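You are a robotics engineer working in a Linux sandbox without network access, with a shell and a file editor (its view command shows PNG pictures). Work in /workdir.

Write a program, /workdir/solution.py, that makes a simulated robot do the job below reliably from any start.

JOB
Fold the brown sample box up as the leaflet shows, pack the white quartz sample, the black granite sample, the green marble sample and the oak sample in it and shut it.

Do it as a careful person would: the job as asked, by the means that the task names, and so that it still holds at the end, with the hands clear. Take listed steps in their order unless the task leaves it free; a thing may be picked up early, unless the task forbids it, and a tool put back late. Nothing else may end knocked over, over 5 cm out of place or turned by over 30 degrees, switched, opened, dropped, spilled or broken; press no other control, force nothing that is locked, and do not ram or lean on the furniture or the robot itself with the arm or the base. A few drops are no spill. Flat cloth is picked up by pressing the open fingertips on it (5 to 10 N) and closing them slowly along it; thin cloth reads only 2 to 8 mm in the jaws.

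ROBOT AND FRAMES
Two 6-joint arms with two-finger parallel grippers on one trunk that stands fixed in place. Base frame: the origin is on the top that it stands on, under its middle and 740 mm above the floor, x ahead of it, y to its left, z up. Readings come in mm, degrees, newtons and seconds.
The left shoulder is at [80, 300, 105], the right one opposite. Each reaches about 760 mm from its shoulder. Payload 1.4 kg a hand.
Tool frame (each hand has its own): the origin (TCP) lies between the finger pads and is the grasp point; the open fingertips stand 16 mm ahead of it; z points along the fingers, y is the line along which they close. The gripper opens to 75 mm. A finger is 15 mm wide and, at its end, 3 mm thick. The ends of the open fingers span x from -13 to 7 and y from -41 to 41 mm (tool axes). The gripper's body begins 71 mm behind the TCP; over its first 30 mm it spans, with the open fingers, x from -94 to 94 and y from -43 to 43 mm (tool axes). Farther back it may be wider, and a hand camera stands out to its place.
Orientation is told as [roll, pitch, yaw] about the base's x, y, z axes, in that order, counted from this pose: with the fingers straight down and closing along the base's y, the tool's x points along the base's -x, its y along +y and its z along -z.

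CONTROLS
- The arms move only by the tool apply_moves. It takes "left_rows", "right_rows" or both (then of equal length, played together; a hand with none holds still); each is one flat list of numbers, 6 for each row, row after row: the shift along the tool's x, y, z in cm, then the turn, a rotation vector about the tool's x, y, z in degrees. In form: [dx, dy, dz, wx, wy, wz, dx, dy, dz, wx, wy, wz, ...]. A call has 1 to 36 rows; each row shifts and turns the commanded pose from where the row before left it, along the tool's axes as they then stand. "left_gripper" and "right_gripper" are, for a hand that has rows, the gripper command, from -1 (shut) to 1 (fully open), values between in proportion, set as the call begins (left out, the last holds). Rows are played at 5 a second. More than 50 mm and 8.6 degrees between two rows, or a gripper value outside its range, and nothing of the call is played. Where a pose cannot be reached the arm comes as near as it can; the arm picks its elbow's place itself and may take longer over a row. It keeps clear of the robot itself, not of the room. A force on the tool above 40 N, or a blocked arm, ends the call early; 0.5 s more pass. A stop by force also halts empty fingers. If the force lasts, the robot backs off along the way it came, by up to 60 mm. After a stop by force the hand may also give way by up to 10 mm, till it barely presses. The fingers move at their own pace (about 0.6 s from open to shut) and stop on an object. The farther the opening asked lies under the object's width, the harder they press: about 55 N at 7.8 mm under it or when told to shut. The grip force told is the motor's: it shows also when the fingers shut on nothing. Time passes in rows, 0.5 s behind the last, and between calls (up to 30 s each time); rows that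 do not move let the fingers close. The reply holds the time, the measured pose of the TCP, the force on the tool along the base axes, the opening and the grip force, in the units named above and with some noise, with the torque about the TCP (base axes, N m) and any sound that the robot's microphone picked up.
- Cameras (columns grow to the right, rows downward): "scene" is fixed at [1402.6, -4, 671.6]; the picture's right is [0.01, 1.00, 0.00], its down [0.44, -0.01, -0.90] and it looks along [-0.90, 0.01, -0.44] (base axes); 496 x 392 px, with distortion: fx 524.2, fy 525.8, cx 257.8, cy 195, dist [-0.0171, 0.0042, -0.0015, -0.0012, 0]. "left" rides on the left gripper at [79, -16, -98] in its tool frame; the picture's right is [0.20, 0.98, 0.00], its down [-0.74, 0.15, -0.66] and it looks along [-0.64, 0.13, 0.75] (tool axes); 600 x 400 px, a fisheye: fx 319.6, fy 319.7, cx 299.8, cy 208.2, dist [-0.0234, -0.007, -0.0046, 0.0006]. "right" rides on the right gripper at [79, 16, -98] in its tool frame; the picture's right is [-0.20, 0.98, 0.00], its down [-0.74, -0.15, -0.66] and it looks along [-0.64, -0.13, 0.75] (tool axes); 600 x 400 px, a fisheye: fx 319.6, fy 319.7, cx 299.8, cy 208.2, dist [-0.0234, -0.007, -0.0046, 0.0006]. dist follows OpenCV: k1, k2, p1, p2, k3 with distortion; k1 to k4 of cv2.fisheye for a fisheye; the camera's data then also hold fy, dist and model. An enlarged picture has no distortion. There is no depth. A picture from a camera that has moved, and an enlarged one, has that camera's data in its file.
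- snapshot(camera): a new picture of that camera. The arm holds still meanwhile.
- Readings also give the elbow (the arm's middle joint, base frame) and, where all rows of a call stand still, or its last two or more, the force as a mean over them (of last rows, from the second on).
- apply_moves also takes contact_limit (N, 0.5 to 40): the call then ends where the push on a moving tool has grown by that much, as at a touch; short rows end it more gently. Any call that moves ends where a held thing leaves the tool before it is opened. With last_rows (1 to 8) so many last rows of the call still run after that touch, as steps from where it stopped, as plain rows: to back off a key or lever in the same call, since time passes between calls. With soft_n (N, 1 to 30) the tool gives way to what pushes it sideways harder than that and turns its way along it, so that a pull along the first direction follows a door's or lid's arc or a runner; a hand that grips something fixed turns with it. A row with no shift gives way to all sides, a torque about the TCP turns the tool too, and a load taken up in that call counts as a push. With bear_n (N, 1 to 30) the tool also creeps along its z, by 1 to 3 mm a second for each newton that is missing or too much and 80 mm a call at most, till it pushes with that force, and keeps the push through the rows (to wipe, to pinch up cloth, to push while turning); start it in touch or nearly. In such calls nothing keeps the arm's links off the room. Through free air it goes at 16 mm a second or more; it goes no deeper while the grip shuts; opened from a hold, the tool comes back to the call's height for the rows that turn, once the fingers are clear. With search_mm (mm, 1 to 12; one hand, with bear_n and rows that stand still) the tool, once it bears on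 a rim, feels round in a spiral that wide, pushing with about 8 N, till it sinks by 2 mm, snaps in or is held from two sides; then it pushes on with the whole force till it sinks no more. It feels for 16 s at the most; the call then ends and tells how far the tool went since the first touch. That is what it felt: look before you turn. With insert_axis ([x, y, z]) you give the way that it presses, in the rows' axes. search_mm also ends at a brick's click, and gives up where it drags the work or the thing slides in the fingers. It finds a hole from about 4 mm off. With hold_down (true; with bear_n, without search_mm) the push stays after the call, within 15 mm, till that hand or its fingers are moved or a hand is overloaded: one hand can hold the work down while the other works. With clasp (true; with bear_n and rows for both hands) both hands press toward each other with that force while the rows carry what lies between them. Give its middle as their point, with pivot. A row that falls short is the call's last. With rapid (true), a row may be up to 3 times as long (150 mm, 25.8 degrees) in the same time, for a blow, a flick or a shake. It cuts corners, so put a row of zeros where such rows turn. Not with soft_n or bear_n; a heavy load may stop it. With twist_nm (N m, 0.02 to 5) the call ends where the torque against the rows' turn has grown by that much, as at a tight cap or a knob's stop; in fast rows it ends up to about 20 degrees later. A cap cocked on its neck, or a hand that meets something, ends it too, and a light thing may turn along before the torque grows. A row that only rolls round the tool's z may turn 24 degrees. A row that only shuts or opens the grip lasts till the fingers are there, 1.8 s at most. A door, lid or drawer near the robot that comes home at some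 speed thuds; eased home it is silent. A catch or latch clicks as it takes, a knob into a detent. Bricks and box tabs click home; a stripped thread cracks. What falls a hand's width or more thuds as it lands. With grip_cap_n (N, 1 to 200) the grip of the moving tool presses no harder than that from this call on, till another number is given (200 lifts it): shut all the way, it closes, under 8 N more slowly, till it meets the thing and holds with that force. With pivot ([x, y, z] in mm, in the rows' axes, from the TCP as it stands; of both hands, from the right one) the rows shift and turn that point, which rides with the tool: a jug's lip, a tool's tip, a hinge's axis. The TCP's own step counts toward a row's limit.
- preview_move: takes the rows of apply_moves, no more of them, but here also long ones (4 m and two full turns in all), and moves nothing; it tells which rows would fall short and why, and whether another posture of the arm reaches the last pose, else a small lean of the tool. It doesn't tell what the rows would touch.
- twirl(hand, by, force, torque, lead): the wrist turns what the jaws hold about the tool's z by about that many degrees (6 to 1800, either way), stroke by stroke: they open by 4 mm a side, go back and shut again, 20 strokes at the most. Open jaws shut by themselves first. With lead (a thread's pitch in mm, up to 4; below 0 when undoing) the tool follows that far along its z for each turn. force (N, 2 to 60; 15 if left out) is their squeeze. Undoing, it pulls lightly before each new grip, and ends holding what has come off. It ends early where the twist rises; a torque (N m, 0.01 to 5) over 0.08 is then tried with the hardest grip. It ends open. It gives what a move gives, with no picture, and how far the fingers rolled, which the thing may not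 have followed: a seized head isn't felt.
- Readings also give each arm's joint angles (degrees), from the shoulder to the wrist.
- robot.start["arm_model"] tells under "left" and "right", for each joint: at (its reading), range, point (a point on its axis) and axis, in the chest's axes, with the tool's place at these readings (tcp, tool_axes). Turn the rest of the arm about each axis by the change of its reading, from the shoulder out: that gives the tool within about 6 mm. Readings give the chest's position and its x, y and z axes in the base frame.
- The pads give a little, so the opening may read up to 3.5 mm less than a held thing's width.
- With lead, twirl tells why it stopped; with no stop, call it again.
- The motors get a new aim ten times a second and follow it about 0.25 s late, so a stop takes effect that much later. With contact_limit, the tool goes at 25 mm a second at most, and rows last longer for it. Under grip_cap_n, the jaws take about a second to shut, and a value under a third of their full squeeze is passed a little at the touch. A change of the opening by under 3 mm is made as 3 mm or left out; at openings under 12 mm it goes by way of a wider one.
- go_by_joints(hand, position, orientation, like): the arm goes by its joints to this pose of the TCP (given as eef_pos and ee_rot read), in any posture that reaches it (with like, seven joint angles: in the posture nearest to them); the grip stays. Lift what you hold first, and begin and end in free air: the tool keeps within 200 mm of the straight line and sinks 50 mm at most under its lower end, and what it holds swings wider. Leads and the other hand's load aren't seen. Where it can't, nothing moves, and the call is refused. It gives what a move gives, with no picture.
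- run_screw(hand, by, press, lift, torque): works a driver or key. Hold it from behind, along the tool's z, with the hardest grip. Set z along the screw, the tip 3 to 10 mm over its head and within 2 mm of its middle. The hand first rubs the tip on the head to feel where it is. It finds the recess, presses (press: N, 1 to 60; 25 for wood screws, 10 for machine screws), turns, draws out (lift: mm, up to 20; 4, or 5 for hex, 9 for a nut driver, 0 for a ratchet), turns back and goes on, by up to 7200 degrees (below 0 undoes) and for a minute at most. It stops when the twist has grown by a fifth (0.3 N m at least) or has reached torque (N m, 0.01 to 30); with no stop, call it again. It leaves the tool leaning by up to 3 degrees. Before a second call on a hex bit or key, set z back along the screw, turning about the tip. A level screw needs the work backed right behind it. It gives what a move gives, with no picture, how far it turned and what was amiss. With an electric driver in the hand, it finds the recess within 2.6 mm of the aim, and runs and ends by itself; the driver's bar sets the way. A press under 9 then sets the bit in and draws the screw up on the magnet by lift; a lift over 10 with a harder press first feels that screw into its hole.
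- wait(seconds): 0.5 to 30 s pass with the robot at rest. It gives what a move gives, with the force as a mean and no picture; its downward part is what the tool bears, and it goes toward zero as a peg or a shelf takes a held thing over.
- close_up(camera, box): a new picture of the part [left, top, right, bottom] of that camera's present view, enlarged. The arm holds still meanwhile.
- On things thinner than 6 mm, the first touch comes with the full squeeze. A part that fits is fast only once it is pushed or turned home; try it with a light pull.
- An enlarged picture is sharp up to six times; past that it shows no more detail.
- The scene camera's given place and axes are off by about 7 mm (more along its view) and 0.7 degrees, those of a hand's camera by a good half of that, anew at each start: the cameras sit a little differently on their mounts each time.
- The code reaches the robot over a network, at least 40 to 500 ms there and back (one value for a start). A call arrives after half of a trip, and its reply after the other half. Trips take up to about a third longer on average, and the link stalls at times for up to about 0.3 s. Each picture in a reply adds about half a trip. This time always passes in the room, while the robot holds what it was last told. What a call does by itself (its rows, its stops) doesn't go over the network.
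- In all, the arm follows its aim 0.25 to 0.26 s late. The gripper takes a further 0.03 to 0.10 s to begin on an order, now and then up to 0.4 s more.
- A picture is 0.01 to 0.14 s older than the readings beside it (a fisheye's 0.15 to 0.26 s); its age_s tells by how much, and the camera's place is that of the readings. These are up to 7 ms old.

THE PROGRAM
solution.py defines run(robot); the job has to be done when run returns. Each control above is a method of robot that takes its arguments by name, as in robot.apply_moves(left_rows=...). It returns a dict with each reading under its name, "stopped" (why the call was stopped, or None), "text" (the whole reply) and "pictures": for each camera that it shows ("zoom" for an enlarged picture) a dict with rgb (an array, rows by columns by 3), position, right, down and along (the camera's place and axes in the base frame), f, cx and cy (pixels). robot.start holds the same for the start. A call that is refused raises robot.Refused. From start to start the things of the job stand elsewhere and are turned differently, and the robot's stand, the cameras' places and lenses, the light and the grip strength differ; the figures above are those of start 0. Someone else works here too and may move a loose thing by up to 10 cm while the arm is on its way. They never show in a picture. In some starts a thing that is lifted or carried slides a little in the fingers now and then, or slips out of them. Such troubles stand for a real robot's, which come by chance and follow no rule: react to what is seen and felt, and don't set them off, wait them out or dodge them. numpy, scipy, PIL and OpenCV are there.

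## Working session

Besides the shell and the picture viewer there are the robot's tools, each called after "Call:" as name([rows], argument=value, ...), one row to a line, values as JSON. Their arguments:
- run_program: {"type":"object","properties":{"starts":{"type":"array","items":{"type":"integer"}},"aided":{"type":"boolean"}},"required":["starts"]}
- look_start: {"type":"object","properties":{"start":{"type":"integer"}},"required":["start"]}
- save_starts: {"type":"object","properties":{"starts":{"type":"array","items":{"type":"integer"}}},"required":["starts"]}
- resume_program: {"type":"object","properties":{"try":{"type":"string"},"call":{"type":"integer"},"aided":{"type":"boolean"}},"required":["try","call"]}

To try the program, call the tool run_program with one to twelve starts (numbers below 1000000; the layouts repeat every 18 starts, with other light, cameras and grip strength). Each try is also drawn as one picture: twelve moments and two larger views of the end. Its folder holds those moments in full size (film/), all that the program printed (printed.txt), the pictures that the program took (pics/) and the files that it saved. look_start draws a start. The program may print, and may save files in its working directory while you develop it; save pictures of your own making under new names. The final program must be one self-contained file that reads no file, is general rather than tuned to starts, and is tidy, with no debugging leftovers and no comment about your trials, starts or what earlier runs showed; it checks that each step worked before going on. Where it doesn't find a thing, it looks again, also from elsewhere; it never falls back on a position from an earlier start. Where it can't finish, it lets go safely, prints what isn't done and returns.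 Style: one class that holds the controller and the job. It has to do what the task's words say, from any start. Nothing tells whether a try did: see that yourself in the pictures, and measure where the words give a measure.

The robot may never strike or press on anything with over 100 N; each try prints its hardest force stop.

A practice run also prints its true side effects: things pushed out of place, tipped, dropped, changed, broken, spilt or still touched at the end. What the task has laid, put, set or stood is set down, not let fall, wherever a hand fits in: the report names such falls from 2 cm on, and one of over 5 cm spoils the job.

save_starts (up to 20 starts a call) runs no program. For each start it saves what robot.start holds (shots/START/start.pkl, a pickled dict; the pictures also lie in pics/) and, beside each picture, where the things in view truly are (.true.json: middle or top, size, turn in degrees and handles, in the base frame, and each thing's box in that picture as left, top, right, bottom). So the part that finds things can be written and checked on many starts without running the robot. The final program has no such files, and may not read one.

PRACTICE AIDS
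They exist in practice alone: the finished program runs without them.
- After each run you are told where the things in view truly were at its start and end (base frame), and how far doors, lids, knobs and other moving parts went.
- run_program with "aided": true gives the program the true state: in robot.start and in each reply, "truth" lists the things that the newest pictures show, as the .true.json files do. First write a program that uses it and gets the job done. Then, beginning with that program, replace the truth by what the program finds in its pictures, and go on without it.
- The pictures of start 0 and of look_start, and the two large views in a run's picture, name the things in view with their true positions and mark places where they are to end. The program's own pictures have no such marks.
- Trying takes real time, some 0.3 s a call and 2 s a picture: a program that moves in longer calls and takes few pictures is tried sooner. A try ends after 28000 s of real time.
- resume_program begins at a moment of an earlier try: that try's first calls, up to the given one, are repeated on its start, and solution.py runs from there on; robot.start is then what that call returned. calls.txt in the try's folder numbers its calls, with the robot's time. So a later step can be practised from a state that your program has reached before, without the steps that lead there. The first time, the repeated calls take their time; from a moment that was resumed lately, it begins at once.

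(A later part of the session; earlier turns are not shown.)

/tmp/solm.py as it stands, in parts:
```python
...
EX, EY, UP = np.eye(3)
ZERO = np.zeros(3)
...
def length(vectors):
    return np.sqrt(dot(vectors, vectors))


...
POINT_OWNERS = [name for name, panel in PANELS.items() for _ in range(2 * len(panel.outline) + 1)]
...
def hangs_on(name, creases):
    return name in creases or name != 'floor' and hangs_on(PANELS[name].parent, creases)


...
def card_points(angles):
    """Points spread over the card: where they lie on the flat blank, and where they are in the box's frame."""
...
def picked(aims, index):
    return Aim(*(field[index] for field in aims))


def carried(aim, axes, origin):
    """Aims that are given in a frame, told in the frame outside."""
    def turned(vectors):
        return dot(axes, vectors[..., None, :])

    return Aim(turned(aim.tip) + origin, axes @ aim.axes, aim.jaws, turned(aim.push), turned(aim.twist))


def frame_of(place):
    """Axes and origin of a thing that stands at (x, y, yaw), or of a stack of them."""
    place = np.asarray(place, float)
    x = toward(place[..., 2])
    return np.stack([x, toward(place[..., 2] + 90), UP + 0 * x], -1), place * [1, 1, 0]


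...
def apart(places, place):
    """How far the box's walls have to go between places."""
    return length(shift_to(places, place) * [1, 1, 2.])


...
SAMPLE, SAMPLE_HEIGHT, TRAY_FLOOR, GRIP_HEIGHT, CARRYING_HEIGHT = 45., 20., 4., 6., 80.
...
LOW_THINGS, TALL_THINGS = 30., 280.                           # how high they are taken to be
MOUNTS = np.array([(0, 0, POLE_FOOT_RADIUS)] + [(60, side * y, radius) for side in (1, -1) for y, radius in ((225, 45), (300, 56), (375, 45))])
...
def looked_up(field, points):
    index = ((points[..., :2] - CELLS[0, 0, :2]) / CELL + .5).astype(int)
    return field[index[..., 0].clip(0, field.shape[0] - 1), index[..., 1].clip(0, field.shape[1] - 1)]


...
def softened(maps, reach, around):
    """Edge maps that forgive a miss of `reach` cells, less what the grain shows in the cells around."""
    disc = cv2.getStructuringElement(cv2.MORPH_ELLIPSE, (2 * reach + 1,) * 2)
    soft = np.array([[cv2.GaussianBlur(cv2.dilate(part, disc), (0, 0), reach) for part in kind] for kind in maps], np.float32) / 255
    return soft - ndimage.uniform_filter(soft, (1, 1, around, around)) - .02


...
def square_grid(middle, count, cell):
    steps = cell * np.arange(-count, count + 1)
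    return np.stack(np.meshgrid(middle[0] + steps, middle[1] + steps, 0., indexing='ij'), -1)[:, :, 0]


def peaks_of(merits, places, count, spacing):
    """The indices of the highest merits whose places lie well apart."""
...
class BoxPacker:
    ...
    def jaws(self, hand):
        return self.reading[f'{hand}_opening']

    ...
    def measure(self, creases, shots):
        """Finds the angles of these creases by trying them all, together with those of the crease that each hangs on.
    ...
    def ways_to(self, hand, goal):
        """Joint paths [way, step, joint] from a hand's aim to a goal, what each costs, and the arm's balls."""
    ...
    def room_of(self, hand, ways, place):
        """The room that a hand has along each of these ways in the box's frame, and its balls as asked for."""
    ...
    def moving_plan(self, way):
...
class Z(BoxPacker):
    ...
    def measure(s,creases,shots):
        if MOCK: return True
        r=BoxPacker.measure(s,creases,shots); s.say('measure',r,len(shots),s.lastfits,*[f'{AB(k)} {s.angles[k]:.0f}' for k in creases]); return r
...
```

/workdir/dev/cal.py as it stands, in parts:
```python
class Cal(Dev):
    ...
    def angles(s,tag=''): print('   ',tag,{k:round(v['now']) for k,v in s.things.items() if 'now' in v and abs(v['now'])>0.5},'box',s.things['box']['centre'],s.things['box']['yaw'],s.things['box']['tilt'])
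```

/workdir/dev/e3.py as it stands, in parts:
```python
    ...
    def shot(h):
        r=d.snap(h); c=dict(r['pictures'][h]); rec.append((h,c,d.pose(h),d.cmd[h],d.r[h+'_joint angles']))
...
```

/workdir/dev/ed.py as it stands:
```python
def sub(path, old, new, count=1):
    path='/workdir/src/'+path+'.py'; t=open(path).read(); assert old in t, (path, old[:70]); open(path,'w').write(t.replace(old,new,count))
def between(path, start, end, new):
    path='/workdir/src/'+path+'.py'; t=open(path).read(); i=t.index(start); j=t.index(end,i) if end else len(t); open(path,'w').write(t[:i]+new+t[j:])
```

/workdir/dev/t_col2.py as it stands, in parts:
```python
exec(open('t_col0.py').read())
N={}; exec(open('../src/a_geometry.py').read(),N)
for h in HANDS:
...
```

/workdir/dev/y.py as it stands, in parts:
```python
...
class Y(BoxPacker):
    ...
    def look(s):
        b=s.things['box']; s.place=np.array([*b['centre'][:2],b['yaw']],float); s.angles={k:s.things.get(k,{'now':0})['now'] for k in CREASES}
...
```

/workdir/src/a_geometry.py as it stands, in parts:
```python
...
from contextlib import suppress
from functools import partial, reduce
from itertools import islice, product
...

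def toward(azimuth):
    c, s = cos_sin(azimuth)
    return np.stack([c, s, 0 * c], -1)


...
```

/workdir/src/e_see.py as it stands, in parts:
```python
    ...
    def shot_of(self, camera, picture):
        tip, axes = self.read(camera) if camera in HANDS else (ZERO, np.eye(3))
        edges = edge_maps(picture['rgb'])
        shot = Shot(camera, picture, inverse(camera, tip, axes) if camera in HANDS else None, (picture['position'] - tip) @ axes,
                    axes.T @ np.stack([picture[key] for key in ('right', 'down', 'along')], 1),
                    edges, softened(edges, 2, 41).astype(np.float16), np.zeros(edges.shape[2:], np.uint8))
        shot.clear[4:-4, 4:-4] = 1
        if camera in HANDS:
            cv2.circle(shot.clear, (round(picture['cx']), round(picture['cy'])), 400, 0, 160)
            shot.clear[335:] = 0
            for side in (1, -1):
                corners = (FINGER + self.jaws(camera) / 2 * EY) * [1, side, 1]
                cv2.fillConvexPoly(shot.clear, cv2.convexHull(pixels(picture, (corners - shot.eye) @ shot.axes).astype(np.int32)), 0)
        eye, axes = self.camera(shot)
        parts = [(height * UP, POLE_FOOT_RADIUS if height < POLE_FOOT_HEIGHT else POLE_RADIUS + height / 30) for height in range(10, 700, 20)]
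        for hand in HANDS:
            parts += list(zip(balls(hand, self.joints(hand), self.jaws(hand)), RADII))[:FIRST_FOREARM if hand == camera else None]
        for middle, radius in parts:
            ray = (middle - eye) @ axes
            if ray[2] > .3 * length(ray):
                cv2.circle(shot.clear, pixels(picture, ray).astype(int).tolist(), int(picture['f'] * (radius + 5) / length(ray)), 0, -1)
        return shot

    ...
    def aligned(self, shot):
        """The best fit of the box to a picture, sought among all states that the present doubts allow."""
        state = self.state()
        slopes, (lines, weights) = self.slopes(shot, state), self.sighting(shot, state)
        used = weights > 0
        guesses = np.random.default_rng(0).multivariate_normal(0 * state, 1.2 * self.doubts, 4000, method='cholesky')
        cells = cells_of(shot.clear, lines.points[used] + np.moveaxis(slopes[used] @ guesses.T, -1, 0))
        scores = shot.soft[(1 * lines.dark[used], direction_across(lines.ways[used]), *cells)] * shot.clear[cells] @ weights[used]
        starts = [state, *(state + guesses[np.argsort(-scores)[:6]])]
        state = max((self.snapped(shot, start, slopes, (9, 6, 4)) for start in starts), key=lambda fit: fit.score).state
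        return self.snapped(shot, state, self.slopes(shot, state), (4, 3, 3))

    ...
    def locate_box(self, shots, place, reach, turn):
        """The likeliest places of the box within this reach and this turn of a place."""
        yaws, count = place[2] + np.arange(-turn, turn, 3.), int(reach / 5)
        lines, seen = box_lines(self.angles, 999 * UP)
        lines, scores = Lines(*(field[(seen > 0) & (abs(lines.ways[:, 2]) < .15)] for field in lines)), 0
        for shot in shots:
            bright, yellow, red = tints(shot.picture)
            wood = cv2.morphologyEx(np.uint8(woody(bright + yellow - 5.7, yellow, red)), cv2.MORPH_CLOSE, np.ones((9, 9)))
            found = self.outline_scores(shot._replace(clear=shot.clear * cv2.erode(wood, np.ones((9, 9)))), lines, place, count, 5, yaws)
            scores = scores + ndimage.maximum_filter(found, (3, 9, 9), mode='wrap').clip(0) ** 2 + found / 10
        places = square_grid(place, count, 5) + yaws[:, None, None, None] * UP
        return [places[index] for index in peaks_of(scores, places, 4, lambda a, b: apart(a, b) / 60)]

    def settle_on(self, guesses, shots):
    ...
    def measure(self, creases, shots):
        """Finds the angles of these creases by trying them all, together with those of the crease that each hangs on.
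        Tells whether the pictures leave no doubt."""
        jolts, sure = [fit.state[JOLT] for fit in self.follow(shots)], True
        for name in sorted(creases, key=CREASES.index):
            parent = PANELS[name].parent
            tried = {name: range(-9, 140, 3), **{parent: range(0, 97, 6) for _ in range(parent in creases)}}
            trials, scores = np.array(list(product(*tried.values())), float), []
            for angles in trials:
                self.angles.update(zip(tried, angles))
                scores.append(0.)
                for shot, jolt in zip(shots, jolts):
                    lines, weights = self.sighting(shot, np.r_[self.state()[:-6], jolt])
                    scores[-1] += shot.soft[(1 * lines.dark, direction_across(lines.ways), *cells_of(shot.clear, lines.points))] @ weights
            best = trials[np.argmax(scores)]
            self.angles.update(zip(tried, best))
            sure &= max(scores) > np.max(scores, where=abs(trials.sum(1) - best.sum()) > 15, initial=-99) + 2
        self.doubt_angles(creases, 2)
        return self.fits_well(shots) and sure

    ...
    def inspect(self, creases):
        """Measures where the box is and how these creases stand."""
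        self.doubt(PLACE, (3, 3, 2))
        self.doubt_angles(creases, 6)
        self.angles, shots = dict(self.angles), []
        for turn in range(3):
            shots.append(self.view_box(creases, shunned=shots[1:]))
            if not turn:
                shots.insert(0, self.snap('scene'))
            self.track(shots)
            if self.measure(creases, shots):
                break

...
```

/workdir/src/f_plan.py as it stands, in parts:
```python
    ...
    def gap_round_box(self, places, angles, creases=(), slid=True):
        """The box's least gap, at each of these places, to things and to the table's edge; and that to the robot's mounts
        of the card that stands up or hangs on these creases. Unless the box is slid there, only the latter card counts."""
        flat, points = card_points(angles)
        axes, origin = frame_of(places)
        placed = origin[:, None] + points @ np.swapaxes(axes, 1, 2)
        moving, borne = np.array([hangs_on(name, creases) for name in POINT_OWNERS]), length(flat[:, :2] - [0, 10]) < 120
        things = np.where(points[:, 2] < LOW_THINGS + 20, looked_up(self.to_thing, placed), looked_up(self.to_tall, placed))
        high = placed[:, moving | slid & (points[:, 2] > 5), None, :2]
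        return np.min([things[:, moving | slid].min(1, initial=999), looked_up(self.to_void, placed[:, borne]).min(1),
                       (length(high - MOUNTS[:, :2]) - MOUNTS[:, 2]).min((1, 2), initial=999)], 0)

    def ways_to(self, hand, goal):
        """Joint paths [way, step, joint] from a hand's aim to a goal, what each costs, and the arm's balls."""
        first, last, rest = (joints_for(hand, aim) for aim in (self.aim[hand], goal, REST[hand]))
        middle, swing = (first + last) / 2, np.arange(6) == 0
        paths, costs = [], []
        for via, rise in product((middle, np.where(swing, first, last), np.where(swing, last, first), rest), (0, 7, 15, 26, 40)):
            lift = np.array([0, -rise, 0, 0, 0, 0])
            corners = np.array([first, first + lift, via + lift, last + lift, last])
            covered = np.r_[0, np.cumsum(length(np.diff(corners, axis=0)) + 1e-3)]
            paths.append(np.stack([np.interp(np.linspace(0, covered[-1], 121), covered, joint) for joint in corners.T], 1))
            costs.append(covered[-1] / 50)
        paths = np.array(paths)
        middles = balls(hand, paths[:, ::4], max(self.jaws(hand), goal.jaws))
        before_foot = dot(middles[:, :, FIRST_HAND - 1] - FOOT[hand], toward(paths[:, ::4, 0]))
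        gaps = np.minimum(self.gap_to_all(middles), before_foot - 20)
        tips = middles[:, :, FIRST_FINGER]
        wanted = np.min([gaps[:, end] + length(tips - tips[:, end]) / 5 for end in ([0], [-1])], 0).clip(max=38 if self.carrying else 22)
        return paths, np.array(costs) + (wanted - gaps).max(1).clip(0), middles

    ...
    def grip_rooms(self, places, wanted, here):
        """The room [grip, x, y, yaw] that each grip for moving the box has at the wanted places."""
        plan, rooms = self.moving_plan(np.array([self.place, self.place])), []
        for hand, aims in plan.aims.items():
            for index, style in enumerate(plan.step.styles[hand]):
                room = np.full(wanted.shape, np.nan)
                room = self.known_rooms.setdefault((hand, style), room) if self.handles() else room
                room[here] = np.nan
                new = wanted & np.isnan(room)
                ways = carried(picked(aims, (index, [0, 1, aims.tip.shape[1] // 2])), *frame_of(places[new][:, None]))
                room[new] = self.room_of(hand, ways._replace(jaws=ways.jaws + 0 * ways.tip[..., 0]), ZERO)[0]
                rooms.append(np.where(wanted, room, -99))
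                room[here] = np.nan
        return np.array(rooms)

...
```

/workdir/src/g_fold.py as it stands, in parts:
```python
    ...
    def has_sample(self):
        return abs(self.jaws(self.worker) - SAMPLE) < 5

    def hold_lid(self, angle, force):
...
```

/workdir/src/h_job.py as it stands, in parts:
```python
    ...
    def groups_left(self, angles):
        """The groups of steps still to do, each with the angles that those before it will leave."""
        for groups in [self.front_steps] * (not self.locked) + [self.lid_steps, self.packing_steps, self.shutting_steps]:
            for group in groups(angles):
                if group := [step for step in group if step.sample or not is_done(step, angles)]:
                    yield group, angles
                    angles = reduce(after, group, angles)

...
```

```bash
cd /workdir; cat src/c_pictures.py | sed -n 1,191p | cut -c1-170; cat dev/mock.py | head -50 | cut -c1-200
```

```text
# ------------------------------------------------------------------------------------ pictures

# A picture with its camera's name and joint angles, the camera's place and axes as seen from the fingertips,
# its edge maps, sharp and softened, and which of its pixels are clear of the robot.
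Shot = namedtuple('Shot', 'camera picture joints eye axes edges soft clear')
# Points on straight lines: their ways along them, and whether the line is a dark one or a step in colour.
Lines = namedtuple('Lines', 'points ways dark')
Fit = namedtuple('Fit', 'score match shown state certainty')
# A thing of a sample's size: how clearly it shows, its place, and its share of each sample's colour.
Block = namedtuple('Block', 'merit place shares')
DIRECTIONS = np.arange(0, 180, 15)
GOOD_MATCH = {'scene': .38, 'left': .24, 'right': .24}
MATCH = .2                                                    # the least share of its lines that a picture of the box shows
FINGER = np.array([(14, -4, 4), (14, 7, 4), (-12, -4, 4), (14, -4, -70), (14, 28, -62), (-95, -4, -62), (-95, 15, -62)])

# What is tracked, as one vector: the errors of both arms' joints and of the scene camera, the box's place,
# its creases' angles, and an error of the camera that holds for one picture only.
ERRORS = {'left': slice(0, 6), 'right': slice(6, 12), 'scene': slice(12, 18)}
PLACE, ANGLES, JOLT = slice(18, 21), slice(21, 21 + len(CREASES)), slice(-6, None)
FIRST_DOUBTS = np.r_[[1.5, 1, 1, 1.5, 2, 2.5] * 2, 7, 7, 7, .7, .7, .7, 15, 15, 4, [.3] * len(CREASES), .7, .7, .7, .3, .3, .3]


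def pixels(picture, rays):
    """Where rays, given along the camera's right, down and view, meet its picture."""
    x, y, z = np.moveaxis(rays, -1, 0)
    scale = 1 / np.maximum(z, 1)
    if picture.get('model') == 'fisheye':
        off = np.hypot(x, y) + 1e-9
        angle = np.minimum(np.arctan2(off, z), 1.4)
        scale = angle * np.polyval([*picture['dist'][::-1], 1], angle ** 2) / off
    return np.stack([picture['cx'] + picture['f'] * scale * x, picture['cy'] + picture.get('fy', picture['f']) * scale * y], -1)


def cells_of(image, spots):
    """The rows and columns of an image that lie nearest to these pixels."""
    return (spots[..., 1] + .5).clip(0, image.shape[-2] - 1).astype(int), (spots[..., 0] + .5).clip(0, image.shape[-1] - 1).astype(int)


def direction_across(ways):
    return np.round(azimuth_of(ways) / 15 + 6).astype(int) % len(DIRECTIONS)


def edge_maps(rgb):
    """How strongly [kind, direction, row, column] a picture shows a step in colour (0) and a dark line (1)."""
    red, green, blue = np.log(np.moveaxis(rgb, -1, 0) + np.float32(12))
    tones = np.dstack([(red + green + blue) / 3, 1.25 * (red - blue), 4 * (green - .7 * red - .3 * blue)])
    y, x = np.mgrid[-9:10, -9:10]
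    maps = np.zeros((2, len(DIRECTIONS), *red.shape), np.uint8)
    for index, (c, s) in enumerate(zip(*cos_sin(DIRECTIONS))):
        off, fade = x * c + y * s, np.exp(-(y * c - x * s) ** 2 / 24.5)
        step, bell = off * np.exp(-off ** 2 / 2.4) * fade, np.exp(-off ** 2 / 6.5) * fade
        line = bell * (off ** 2 - np.average(off ** 2, weights=bell))
        strength = np.stack([length(cv2.filter2D(tones, -1, step / abs(step).sum())) / .045,
                             cv2.filter2D(tones[..., 0], -1, line / abs(line).sum()).clip(0) / .0175])
        maps[:, index] = 255 * (strength / (strength + 1)) ** 2
    return maps


def tints(picture):
    """For each pixel, on a log scale: its brightness, its red over blue and its red over green."""
    red, green, blue = np.log(np.moveaxis(cv2.GaussianBlur(picture['rgb'], (0, 0), 1.5), -1, 0) + np.float32(12))
    return np.stack([(red + green + blue) / 3, red - blue, red - green])


def sample_colours(bright, yellow, red):
    """Which pixels have the colour of each sample, in the order of SLOTS."""
    return np.array([(bright > 5.05) & (abs(yellow) < .33), bright < 4.15,
                     (red < .05) & (yellow > .1) & (bright < 5.35), (yellow > .75) & (bright > 4.4)])


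def merged(blocks):
    """Joins what several pictures show of the same blocks. Polished stone can glare white, so white counts least."""
    groups = []
    for block in sorted(blocks, key=lambda block: -block.merit):
        near = [group for group in groups if length((group[0].place - block.place)[:2]) < SAMPLE - 5]
        if not near:
            groups.append([block])
        elif length((near[0][0].place - block.place)[:2]) < SAMPLE / 2:
            near[0].append(block)
    shares = [np.array([block.shares for block in group]) for group in groups]
    return [Block(sum(block.merit for block in group), group[0].place, np.r_[part[:, 0].min(), part[:, 1:].max(0)])
            for group, part in zip(groups, shares)]


def looks_like(shares, name, packed):
    """Whether a block with these shares of each colour can be this sample."""
    shares = {other: share for other, share in zip(SLOTS, shares) if other not in packed}
    return max(shares.values()) <= max(shares[name], .2)


def woody(warmth, yellow, red):
    """Which pixels show wood or card, by their warmth against that of the best lit wood."""
    return ((warmth > -.22) | (yellow > .62) & (warmth > -.6)) & (red < .45)


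def softened(maps, reach, around):
    """Edge maps that forgive a miss of `reach` cells, less what the grain shows in the cells around."""
    disc = cv2.getStructuringElement(cv2.MORPH_ELLIPSE, (2 * reach + 1,) * 2)
    soft = np.array([[cv2.GaussianBlur(cv2.dilate(part, disc), (0, 0), reach) for part in kind] for kind in maps], np.float32) / 255
    return soft - ndimage.uniform_filter(soft, (1, 1, around, around)) - .02


def along_outline(corners, step):
    """Points spread along an outline's longer sides, and their ways."""
    corners = np.array([(x, y, 0.) for x, y in corners])
    for start, way in zip(corners, np.roll(corners, -1, 0) - corners):
        count = round(length(way) / step)
        for part in (np.arange(count) + .5) / max(count, 1):
            yield start + part * way, way / length(way)


def flat_lines():
    """The edges, creases and slots of the flat blank on both of its faces, and the panel that each point is on."""
    def on_crease(point, name):
        return name != 'floor' and abs((point[:2] - PANELS[name].crease) @ PANELS[name].outward[:2]) < .1

    rows = [((sign * x, -69.3, CARD), EX, True, 0) for sign in NAME for x in (31, 42, 53)]
    for index, (name, panel) in enumerate(PANELS.items()):
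        for point, way in along_outline(panel.outline, 9):
            if not any(on_crease(point, child) for child in CREASES if PANELS[child].parent == name):
                rows += [(point + height * UP, way, on_crease(point, name), index) for height in (0, CARD)]
    *lines, owners = map(np.array, zip(*rows))
    return Lines(*lines), owners


FLAT_LINES, OWNERS = flat_lines()
BOUNDS = np.array([(np.min(panel.outline, 0), np.max(panel.outline, 0)) for panel in PANELS.values()])


def box_lines(angles, eye):
    """The card's lines in the box's frame, and how well an eye sees them there. Those of a panel seen edge-on fall together."""
    axes, shifts = map(np.array, zip(*folded(angles).values()))
    points, ways = dot(axes[OWNERS], FLAT_LINES.points[:, None]) + shifts[OWNERS], dot(axes[OWNERS], FLAT_LINES.ways[:, None])
    flat = np.array([0] + [angles[name] for name in CREASES])[OWNERS] < 25
    lines = Lines(points, ways, FLAT_LINES.dark & flat)
    if eye is None:
        return lines, None
    starts, ends = (points - shifts[:, None]) @ axes, (eye - shifts[:, None]) @ axes
    share = (CARD / 2 - starts[..., 2]) / (ends - starts + 1e-9)[..., 2]
    met = (starts + share[..., None] * (ends - starts))[..., :2]
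    hidden = (share > 0) & (share < 1) & (met > BOUNDS[:, :1] - .1).all(-1) & (met < BOUNDS[:, 1:] + .1).all(-1)
    slant = abs(ends[OWNERS, 0, 2] - CARD / 2) / length(eye - points)
    return lines, ~hidden.any(0) * np.clip(slant / .12, .3, 1)


def mount_error(shots, jaws):
    """The shift of a hand's camera that puts the open fingertips where these pictures show them."""
    shot, grey = shots[0], np.max([shot.picture['rgb'] for shot in shots], 0).mean(-1)

    def spots(points, shift=ZERO):
        return pixels(shot.picture, (points - shot.eye - shift) @ shot.axes)

    tips, shown = np.array([(10, side * (jaws / 2 + 1.5), .5) for side in (-1, 1)]), []
    for tip in tips:
        patch = tip + np.arange(-36, 26, .25)[:, None, None] * UP + np.arange(-18, 18, .25)[:, None] * EY
        view = ndimage.gaussian_filter(ndimage.map_coordinates(grey, spots(patch).T[::-1], order=1).T, 1)
        finger, behind = np.percentile(view[:20], 8), np.median(view[-40:])
        labels = ndimage.label(view < (finger + behind) / 2)[0]
        part = labels == np.bincount(labels[:5].ravel(), labels[:5].ravel() > 0).argmax()
        end = np.flatnonzero(part.sum(1) >= 6).max(initial=0)
        if behind < 1.7 * finger or not 40 < end < len(view) - 8 or part[end - 12].sum() > 40:
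            return None
        shown.append(spots(patch[end, part[end - 5]].mean(0)))
    return optimize.least_squares(lambda shift: np.r_[(spots(tips, shift) - shown).ravel() / .6, shift / 3], ZERO).x


def sample_lines():
    corners = mirrored([(SAMPLE / 2, -SAMPLE / 2), (SAMPLE / 2, SAMPLE / 2)])
    rows = [(point + (TRAY_FLOOR + height) * UP, way, False) for point, way in along_outline(corners, 9) for height in (0, SAMPLE_HEIGHT)]
    return Lines(*map(np.array, zip(*rows)))


def square_grid(middle, count, cell):
    steps = cell * np.arange(-count, count + 1)
    return np.stack(np.meshgrid(middle[0] + steps, middle[1] + steps, 0., indexing='ij'), -1)[:, :, 0]


def peaks_of(merits, places, count, spacing):
    """The indices of the highest merits whose places lie well apart."""
    merits, peaks = merits.copy(), []
    for _ in range(count):
        peaks.append(np.unravel_index(merits.argmax(), merits.shape))
        merits[spacing(places, places[peaks[-1]]) < 1] = -np.inf
    return peaks


def viewpoints(hand, target, distances):
    """Aims from which a hand's camera shows a point above its fingers."""
    axes = np.array([tool(heading, lean, azimuth_of(FOOT[hand] - target)) for heading in range(0, 360, 30) for lean in (0, 15, 30)])
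    return stacked([Aim(target - turn @ [82 - .34 * far, -16 * SIDE[hand], .94 * far - 114], turn, 75.) for turn in axes for far in distances])
# dry run of solution.py on a perfect robot (no physics): mock.py [func] [start]
import sys,pickle,json,copy,numpy as np,os,io,contextlib
from scipy.spatial.transform import Rotation as Ro
sys.path.insert(0,'/workdir/dev'); from util import truth
D=np.diag([-1.,1,-1])
class M:
    class Refused(Exception): pass
    def __init__(s,n):
        s.start=pickle.load(open(f'/workdir/shots/{n}/start.pkl','rb')); s.r={k:v for k,v in s.start.items() if k!='pictures'}; s.r['text']=''; s.r['stopped']=None
        s.start['truth']=list(truth(n).values()); s.pics=s.start['pictures']; s.n=n
    def out(s): s.r['time_s']+=1; return copy.deepcopy(s.r)
    def go_by_joints(s,hand,position,orientation,like=None): s.r[hand+'_eef_pos']=position; s.r[hand+'_ee_rot']=orientation; return s.out()
    def apply_moves(s,**k):
        for h in('left','right'):
            if h+'_gripper' in k: s.r[h+'_opening']=(k[h+'_gripper']+1)*37.5; assert h+'_rows' in k
            if h+'_rows' in k:
                p=np.array(s.r[h+'_eef_pos'],float); R=Ro.from_euler('xyz',s.r[h+'_ee_rot'],degrees=True).as_matrix()@D
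                rows=np.reshape(k[h+'_rows'],(-1,6)); assert len(rows)<=36
                for w in rows:
                    assert np.linalg.norm(w[:3])<5 and np.linalg.norm(w[3:])<8.6
                    p=p+R@w[:3]*10; R=R@Ro.from_rotvec(np.radians(w[3:])).as_matrix()
                s.r[h+'_eef_pos']=list(p); s.r[h+'_ee_rot']=list(Ro.from_matrix(R@D).as_euler('xyz',degrees=True))
        s.r['time_s']+=len(rows)/5
        return dict(s.out(),text='heard: click, click' if k.get('grip_cap_n',200)<20 else '')
    def wait(s,seconds): s.r['time_s']+=seconds; return s.out()
    def snapshot(s,camera): return dict(s.out(),pictures={camera:s.pics[camera]})
    def close_up(s,camera,box): return dict(s.out(),pictures={'zoom':s.pics[camera]})
os.makedirs('/tmp/mock',exist_ok=True); os.chdir('/tmp/mock')
g={}; exec(compile(open(os.environ.get('SOL','/workdir/solution.py')).read(),'solution.py','exec'),g)
g['MOCK']=True
for n in (eval('['+sys.argv[2]+']') if len(sys.argv)>2 else [6]):
    m=M(n); print('--- start',n)
    if g.get('STATE'):
        st=pickle.loads(bytes.fromhex(g['STATE']))
        for h,(p,R) in st['sent'].items(): m.go_by_joints(h,list(p-R@g['TIP']),list(Ro.from_matrix(R@D).as_euler('xyz',degrees=True)))
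        m.start=m.out()
    g[sys.argv[1] if len(sys.argv)>1 else 'run'](m); print('time %.0f'%m.r['time_s'])
```

```bash
cd /workdir; awk '/DO pack the black/{p=1} /STEP pack the green/{p=0} p' runs/111_start116/log.txt | cut -c1-200; for s in 112 113; do echo == $s; grep "STEP\|DO \|inspect" runs/111_start$s/log.txt | grep -A7 -B3 "back wall up\|set the right wing" | cut -c1-150 | head -40; done
```

```text
[456 1091s] DO pack the black granite sample  left (270, 12) room 40 
[462 1104s] STOPPED stopped in row 5 (left hand): the held thing left the tool; the commanded pose is now the measured one
Trying to pack the black granite sample: stopped in row 5 (left hand): the held thing left the tool; the commanded pose is now the measured one.
[473 1125s] track at 204,-141,0 err 4,1,1 s0.46/146 r0.48/261 flap 45/65
[473 1125s] measure True 2 s0.46/145 r0.49/261
[473 1125s] inspect at 204,-141,0 err 4,1,1 s0.46/145 r0.49/261 flap 45/65
[473 1125s] STEP pack the black granite sample 1 cpu 226
[473 1125s] DO pack the black granite sample  left (270, 24) room 40 
Trying to pack the black granite sample: the black granite sample is not in the hand.
[483 1144s] track at 204,-141,0 err 4,1,1 s0.47/154 l0.47/280 flap 46/65
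[483 1144s] measure True 2 s0.46/154 l0.47/282
[483 1144s] inspect at 204,-141,0 err 4,1,1 s0.46/154 l0.47/282 flap 46/65
[483 1144s] STEP pack the black granite sample 1 cpu 231
[483 1144s] DO pack the black granite sample  right (90, 24) room 38 
Trying to pack the black granite sample: the black granite sample is not in the hand.
[495 1173s] track at 204,-141,0 err 4,1,1 s0.47/155 l0.52/288 flap 46/65
[495 1173s] measure True 2 s0.47/155 l0.52/288
[495 1173s] inspect at 204,-141,0 err 4,1,1 s0.47/155 l0.52/288 flap 46/65
[495 1173s] STEP pack the black granite sample 1 cpu 235
[495 1173s] DO pack the black granite sample  left (270, 12) room 31 
[504 1188s] track at 204,-141,0 err 4,1,1 s0.44/139 l0.48/186 flap 46/65
[505 1191s]    29,33,83 e-1,1,-6 F0,0,2 op45 g56  | | box -4,-1,-1
[506 1193s]    28,32,8 e-2,-0,1 F0,-0,-1 op45 g56  | | box -4,-1,-1
[507 1194s]    29,32,8 e-1,-0,-1 F0,0,0 op54  | | box -4,-1,-1
[508 1195s]    29,31,79 e-1,-1,-0 F0,0,0 op54  | | box -4,-1,-1
[511 1201s] track at 204,-141,0 err 4,2,1 s0.46/146 r0.50/273 flap 46/65
[511 1201s] measure True 2 s0.46/146 r0.50/274
[511 1201s] inspect at 204,-141,0 err 4,2,1 s0.46/146 r0.50/274 flap 46/65
== 112
[244 674s] STEP lock the front wall 1 cpu 161
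[244 674s] DO lock the front wall  left (-1,) room 27 hold 0,25,2 z-0,-62,-79 up-44,44
[284 741s] inspect at 297,110,179 err 1,2,1 s0.55/279 r0.53/293
[284 741s] STEP fold the back wall up 1 cpu 166
[284 741s] DO fold the back wall up  right (1, 50) room 10 
[298 776s] inspect at 301,108,178 err 1,2,1 s0.53/229 r0.55/264 BW 37/38
[298 776s] STEP bend the left wing 2 cpu 170
[298 776s] DO bend the left wing  right (0,) room 40 hold 0,-40,2 z-21,0,-98 up15,15
[319 831s] inspect at 301,108,178 err 1,2,1 s0.54/226 r0.59/262 r0.49/173 BW 38/38 LLW 67/73
[319 831s] STEP bend the right wing 1 cpu 177
[319 831s] DO bend the right wing  right (15,) room 12 hold 0,-40,2 z-21,0,-98 up15,15
[338 884s] inspect at 301,108,178 err 1,2,1 s0.50/232 r0.57/298 BW 35/36 RLW 74/73
--
[338 884s] DO bend the flap  right (-1, 0) room 23 hold 0,-40,2 z-21,0,-98 up15,15
[357 935s] inspect at 301,107,178 err 2,3,1 s0.53/288 r0.52/267 BW 16/17 flap 69/65
[357 935s] STEP set the left wing 2 cpu 189
[357 935s] DO set the right wing  right (270, 15) room 34 hold -40,112,2 z31,31,-90 up-31,-31
[374 978s] inspect at 301,108,178 err 2,2,1 s0.51/242 r0.55/294 BW 15/15 RLW 99/97
[374 978s] STEP set the left wing 1 cpu 195
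[374 978s] DO set the left wing  right (270, 0) room 27 hold 40,112,2 z-62,0,-79 up-44,-44
[391 1019s] inspect at 302,107,177 err 3,2,1 s0.47/246 l0.60/249 BW 10/11 LLW -9/98
[391 1019s] STEP fold the back wall up 1 cpu 201
[391 1019s] DO fold the back wall up  right (1, 50) room 11 
[405 1060s] inspect at 303,104,177 err 3,4,1 s0.45/112 l0.57/311 BW 37/38 LLW -9/98
[405 1060s] STEP bend the left wing 1 cpu 206
[405 1060s] DO bend the left wing  right (0,) room 40 hold 0,-40,2 z-21,0,-98 up15,15
[426 1118s] inspect at 304,104,177 err 1,2,1 s0.49/187 r0.52/194 r0.47/262 BW 31/33 LLW 96/98
[426 1118s] STEP pack the white quartz sample 1 cpu 215
[426 1118s] DO pack the white quartz sample  left (90, 0) room 27 
[444 1156s] inspect at 304,104,177 err 2,3,1 s0.45/99 l0.58/295
== 113
[229 661s] STEP lock the front wall 1 cpu 162
[229 661s] DO lock the front wall  right (1,) room 13 hold 0,25,2 z-0,-62,-79 up-62,0
[275 744s] inspect at 412,-102,30 err 1,-4,-0 s0.49/194 r0.54/282
[275 744s] STEP fold the back wall up 1 cpu 167
[275 744s] DO move the box 500,-120,60 right (-90, -1, 35) room 21 
[287 772s] inspect at 498,-117,60 err 1,-4,-0 s0.59/256 r0.48/268
[287 772s] DO fold the back wall up  right (-1, 35) room 24 
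[301 807s] inspect at 500,-116,60 err 1,-5,-0 s0.54/196 r0.57/258 BW 38/38
[301 807s] STEP bend the left wing 2 cpu 184
[301 807s] DO bend the left wing  left (0,) room 21 hold 0,-5,2 z62,-0,-79 up-44,44
[320 854s] inspect at 500,-115,60 err 1,-5,-0 s0.53/200 r0.56/317 BW 38/38 LLW 71/72
[320 854s] STEP bend the right wing 1 cpu 189
[320 854s] DO bend the right wing  left (0,) room 11 hold 0,-5,2 z21,-0,-98 up-21,-0
[339 905s] inspect at 500,-115,60 err 1,-5,-0 s0.51/171 l0.55/287 BW 38/39 RLW 71/73
--
[339 905s] DO bend the flap  left (1, 20) room 18 hold 0,-5,2 z21,-0,-98 up-21,-0
[359 964s] inspect at 500,-115,60 err 0,-5,-0 s0.53/223 r0.60/314 BW 18/18 flap 64/64
[359 964s] STEP set the left wing 2 cpu 200
[359 964s] DO set the right wing  left (0, 0) room 33 hold -40,112,2 z44,-0,-90 up-31,31
[376 1010s] inspect at 501,-115,60 err 1,-5,-1 s0.55/223 l0.52/341 BW 10/11 RLW 85/74
[376 1010s] STEP set the left wing 2 cpu 205
[376 1010s] DO set the right wing  left (0, 0) room 33 hold -40,112,2 z44,-0,-90 up-31,31
[393 1062s] inspect at 501,-115,60 err 1,-5,-1 s0.58/223 l0.54/343 BW 9/10 RLW 98/97
[393 1062s] STEP set the left wing 1 cpu 211
[393 1062s] DO move the box 400,-120,40 right (-90, -1, 35) room 21 
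[405 1092s] inspect at 407,-116,40 err 1,-4,-0 s0.53/122 r0.60/307
[405 1092s] DO set the left wing  right (0, 25) room 21 hold 40,112,2 z-21,0,-98 up21,0
[422 1132s] inspect at 404,-117,39 err 2,-5,-1 s0.48/98 l0.53/335 BW 12/12 LLW 93/94
[422 1132s] STEP pack the white quartz sample 1 cpu 228
```

View /tmp/v.png

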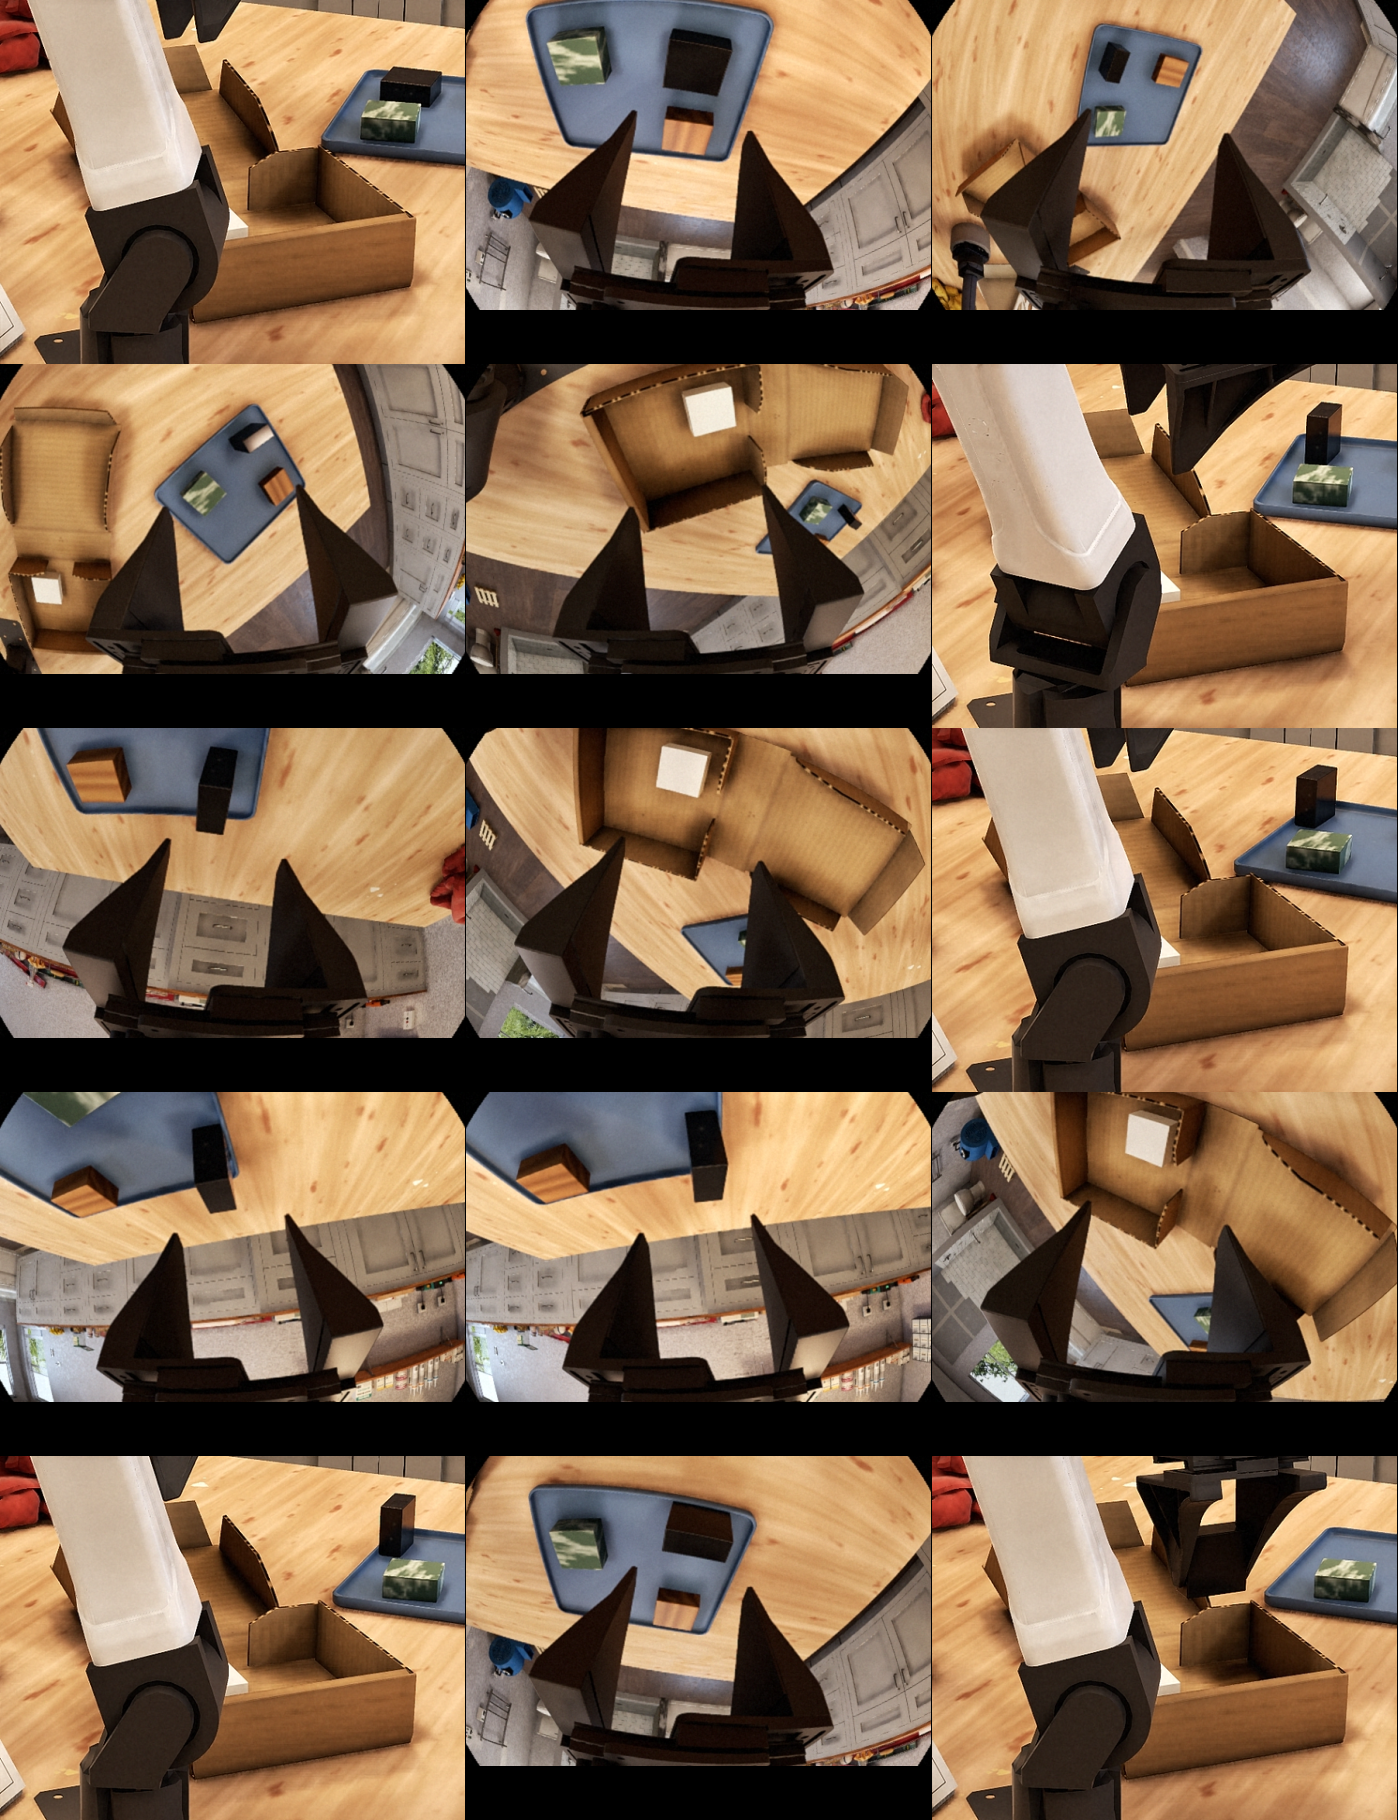

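```bash
cd /workdir; cat > /tmp/ed2.py <<'E'
import sys; sys.path.insert(0,'/workdir/dev')
from ed import *
sub('a_geometry','from functools import partial, reduce','from functools import cache, partial, reduce')
sub('a_geometry','''def toward(azimuth):''','''def in_parts(function, rows):
    """Works through many rows a part at a time, which bounds the memory that it takes."""
    return np.concatenate([function(part) for part in np.array_split(rows, 1 + len(rows) // 600)])


def toward(azimuth):''')
between('f_plan','''        flat, points = card_points(angles)
''','''    def ways_to(''','''        flat, points = card_points(angles)
        moving, borne = np.array([hangs_on(name, creases) for name in POINT_OWNERS]), length(flat[:, :2] - [0, 10]) < 120

        def gaps_at(places):
            axes, origin = frame_of(places)
            placed = origin[:, None] + points @ np.swapaxes(axes, 1, 2)
            things = np.where(points[:, 2] < LOW_THINGS + 20, looked_up(self.to_thing, placed), looked_up(self.to_tall, placed))
            high = placed[:, moving | slid & (points[:, 2] > 5), None, :2]
            return np.min([things[:, moving | slid].min(1, initial=999), looked_up(self.to_void, placed[:, borne]).min(1),
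                           (length(high - MOUNTS[:, :2]) - MOUNTS[:, 2]).min((1, 2), initial=999)], 0)

        return in_parts(gaps_at, places)

''')
sub('f_plan','''        plan, rooms = self.moving_plan(np.array([self.place, self.place])), []
''','''        def rooms_at(hand, way, places):
            ways = carried(way, *frame_of(places[:, None]))
            return self.room_of(hand, ways._replace(jaws=ways.jaws + 0 * ways.tip[..., 0]), ZERO)[0]

        plan, rooms = self.moving_plan(np.array([self.place, self.place])), []
''')
sub('f_plan','''                ways = carried(picked(aims, (index, [0, 1, aims.tip.shape[1] // 2])), *frame_of(places[new][:, None]))
                room[new] = self.room_of(hand, ways._replace(jaws=ways.jaws + 0 * ways.tip[..., 0]), ZERO)[0]
''','''                room[new] = in_parts(partial(rooms_at, hand, picked(aims, (index, [0, 1, aims.tip.shape[1] // 2]))), places[new])
''')
sub('e_see','''softened(edges, 2, 41).astype(np.float16), np.zeros''','''cache(lambda: softened(edges, 2, 41, np.float16)), np.zeros''')
sub('e_see','''scores = shot.soft[(1 * lines.dark[used]''','''scores = shot.soft()[(1 * lines.dark[used]''')
sub('e_see','''scores[-1] += shot.soft[''','''scores[-1] += shot.soft()[''')
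sub('c_pictures','''# its edge maps, sharp and softened, and which of its pixels are clear of the robot.''','''# its edge maps, a function that gives them softened, and which of its pixels are clear of the robot.''')
between('c_pictures','def softened(','def along_outline','''def softened(maps, reach, around, kind=np.float32):
    """Edge maps that forgive a miss of `reach` cells, less what the grain shows in the cells around."""
    disc, softs = cv2.getStructuringElement(cv2.MORPH_ELLIPSE, (2 * reach + 1,) * 2), np.empty(maps.shape, kind)
    for index in np.ndindex(maps.shape[:2]):
        soft = cv2.GaussianBlur(cv2.dilate(maps[index], disc), (0, 0), reach) / np.float32(255)
        softs[index] = soft - ndimage.uniform_filter(soft, around) - .02
    return softs


''')
sub('e_see','''        places = square_grid(place, count, 5) + yaws[:, None, None, None] * UP
        return [places[index] for index in peaks_of(scores, places, 4, lambda a, b: apart(a, b) / 60)]
''','''        best = np.unravel_index(np.argsort(-scores, axis=None)[:30000], scores.shape)
        places = square_grid(place, count, 5)[best[1:]] + yaws[best[0], None] * UP
        return [places[index] for index in peaks_of(scores[best], places, 4, lambda a, b: apart(a, b) / 60)]
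''')
sub('e_see','''        """Measures where the box is and how these creases stand."""''','''        """Measures where the box is and how these creases stand. What is not as expected gets a second look."""''')
sub('e_see','''        self.angles, shots = dict(self.angles), []
''','''        expected, self.angles, shots = self.angles, dict(self.angles), []
''')
sub('e_see','''            if self.measure(creases, shots):
''','''            if self.measure(creases, shots) and (turn or all(abs(self.angles[name] - expected[name]) < 25 for name in creases)):
''')
sub('g_fold','''        return abs(self.jaws(self.worker) - SAMPLE) < 5
''','''        """Whether the jaws are as far apart as a sample is wide, or as it is thick: it may have come to stand on its edge."""
        return any(abs(self.jaws(self.worker) - size) < 5 for size in (SAMPLE, SAMPLE_HEIGHT))
''')
sub('h_job','''        for groups in [self.front_steps] * (not self.locked) + [self.lid_steps, self.packing_steps, self.shutting_steps]:
''','''        folding = [self.front_steps] * (not self.locked) + [self.lid_steps] * (not self.packed)
        for groups in folding + [self.packing_steps, self.shutting_steps]:
''')
E
python3 /tmp/ed2.py; OMP_NUM_THREADS=1 python3 /tmp/mem.py;  awk -F'[][ ]' '$2>=359 && $2<=393' runs/111_start113/log.txt | cut -c1-150 | grep -v "measure"; ls runs/111_start116/film
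```

```text
base 95
shot left peak 21 kept 9 0.6s rss 119
shot scene peak 14 kept 5 0.5s rss 123
[(400, 600), (388, 496)]
rss 182
map peak 38 kept 0 0.2s rss 186
locate peak 88 kept 0 18.6s rss 187
aligned peak 33 kept 11 0.4s rss 239
blocks peak 41 kept 0 0.2s rss 251
fold the left side up
gap_round peak 6 kept 0 0.4s rss 193
routes peak 38 kept 3 2.9s rss 193
4287
plans peak 1 kept 0 0.5s rss 193
find peak 55 kept 0 18.3s rss 204
choose peak 24 kept 0 0.1s rss 204
fold the right front ear in
gap_round peak 9 kept 0 0.4s rss 204
routes peak 81 kept 5 5.6s rss 225
5135
plans peak 1 kept 0 0.6s rss 225
find peak 45 kept 0 17.8s rss 225
choose peak 0 kept 0 0.0s rss 225
fold the back wall up
gap_round peak 13 kept 0 0.6s rss 225
routes peak 165 kept 8 12.1s rss 315
6724
plans peak 1 kept 0 0.7s rss 315
find peak 35 kept 0 5.9s rss 315
choose peak 0 kept 0 0.0s rss 315
pack the green marble sample
gap_round peak 19 kept 0 0.7s rss 315
routes peak 158 kept 8 11.7s rss 315
6619
plans peak 0 kept 0 0.4s rss 218
find peak 18 kept 0 1.3s rss 218
choose peak 0 kept 0 0.0s rss 218
315
[359 964s] track at 500,-115,60 err 0,-5,-0 s0.53/223 r0.59/314
[359 964s] inspect at 500,-115,60 err 0,-5,-0 s0.53/223 r0.60/314 BW 18/18 flap 64/64
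[359 964s] STEP set the left wing 2 cpu 200
[359 964s] DO set the right wing  left (0, 0) room 33 hold -40,112,2 z44,-0,-90 up-31,31
[362 970s] track at 500,-115,60 err 0,-4,-0 s0.54/221 r0.57/243
[365 981s] track at 500,-114,60 err 0,-5,-0 l0.43/106 BW -2/10
[366 983s]    111,205,76 e-0,0,1 F-0,-0,-0 op0 g43 H1,0,-13 | BW=10 flap=64 LBE=95 | box 5,3,0
[367 984s]    112,204,25 e-0,-1,3 F-0,-0,-1 op0 g42 H1,0,-13 | | box 5,3,0
[368 987s]    33,206,26 e-19,1,3 F-1,-0,-1 op0 g42 H3,-0,-13 | | box 5,3,0
[369 989s]    42,212,-0 e-3,7,-7 F0,-0,-3 op0 g43 H1,-0,-13 | | box 5,3,0
[371 994s]    80,206,72 e-1,1,-3 F0,-0,1 op0 g42 H1,-0,-13 | | box 5,3,0
[376 1010s] track at 501,-115,60 err 1,-5,-1 s0.54/221 l0.48/343 RLW 97/74
[376 1010s] inspect at 501,-115,60 err 1,-5,-1 s0.55/223 l0.52/341 BW 10/11 RLW 85/74
[376 1010s] STEP set the left wing 2 cpu 205
[376 1010s] DO set the right wing  left (0, 0) room 33 hold -40,112,2 z44,-0,-90 up-31,31
[379 1021s] track at 501,-115,60 err 1,-5,-1 s0.58/231 r0.52/235 RLW 85/74
[382 1033s] track at 500,-115,60 err 2,-5,-1 l0.34/104 RLW 85/74
[383 1035s]    111,204,77 e-1,-1,2 F-0,0,-1 op0 g44 H1,0,-13 | | box 3,4,1
[384 1036s]    110,204,25 e-1,-1,3 F-0,0,-1 op0 g44 H1,0,-13 | | box 3,4,1
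[385 1039s]    40,203,29 e-12,-2,6 F-2,-0,-3 op0 g44 H3,0,-13 | RLW=132 | box 3,4,1
[386 1041s]    32,203,7 e-12,-2,-0 F1,1,-5 op0 g44 H2,0,-13 | RLW=170 | box 3,4,1
[388 1046s]    80,205,72 e-2,0,-3 F1,0,1 op0 g45 H1,0,-13 | RLW=97 | box 3,4,1
[393 1062s] track at 501,-115,60 err 1,-5,-1 s0.58/223 l0.54/343
[393 1062s] inspect at 501,-115,60 err 1,-5,-1 s0.58/223 l0.54/343 BW 9/10 RLW 98/97
[393 1062s] STEP set the left wing 1 cpu 211
[393 1062s] goal 400,-120,40 24 1s
[393 1062s] DO move the box 400,-120,40 right (-90, -1, 35) room 21 
00_0s.png
01_42s.png
02_84s.png
03_135s.png
04_210s.png
05_300s.png
06_446s.png
07_621s.png
08_853s.png
09_996s.png
10_1169s.png
11_1353s.png
```

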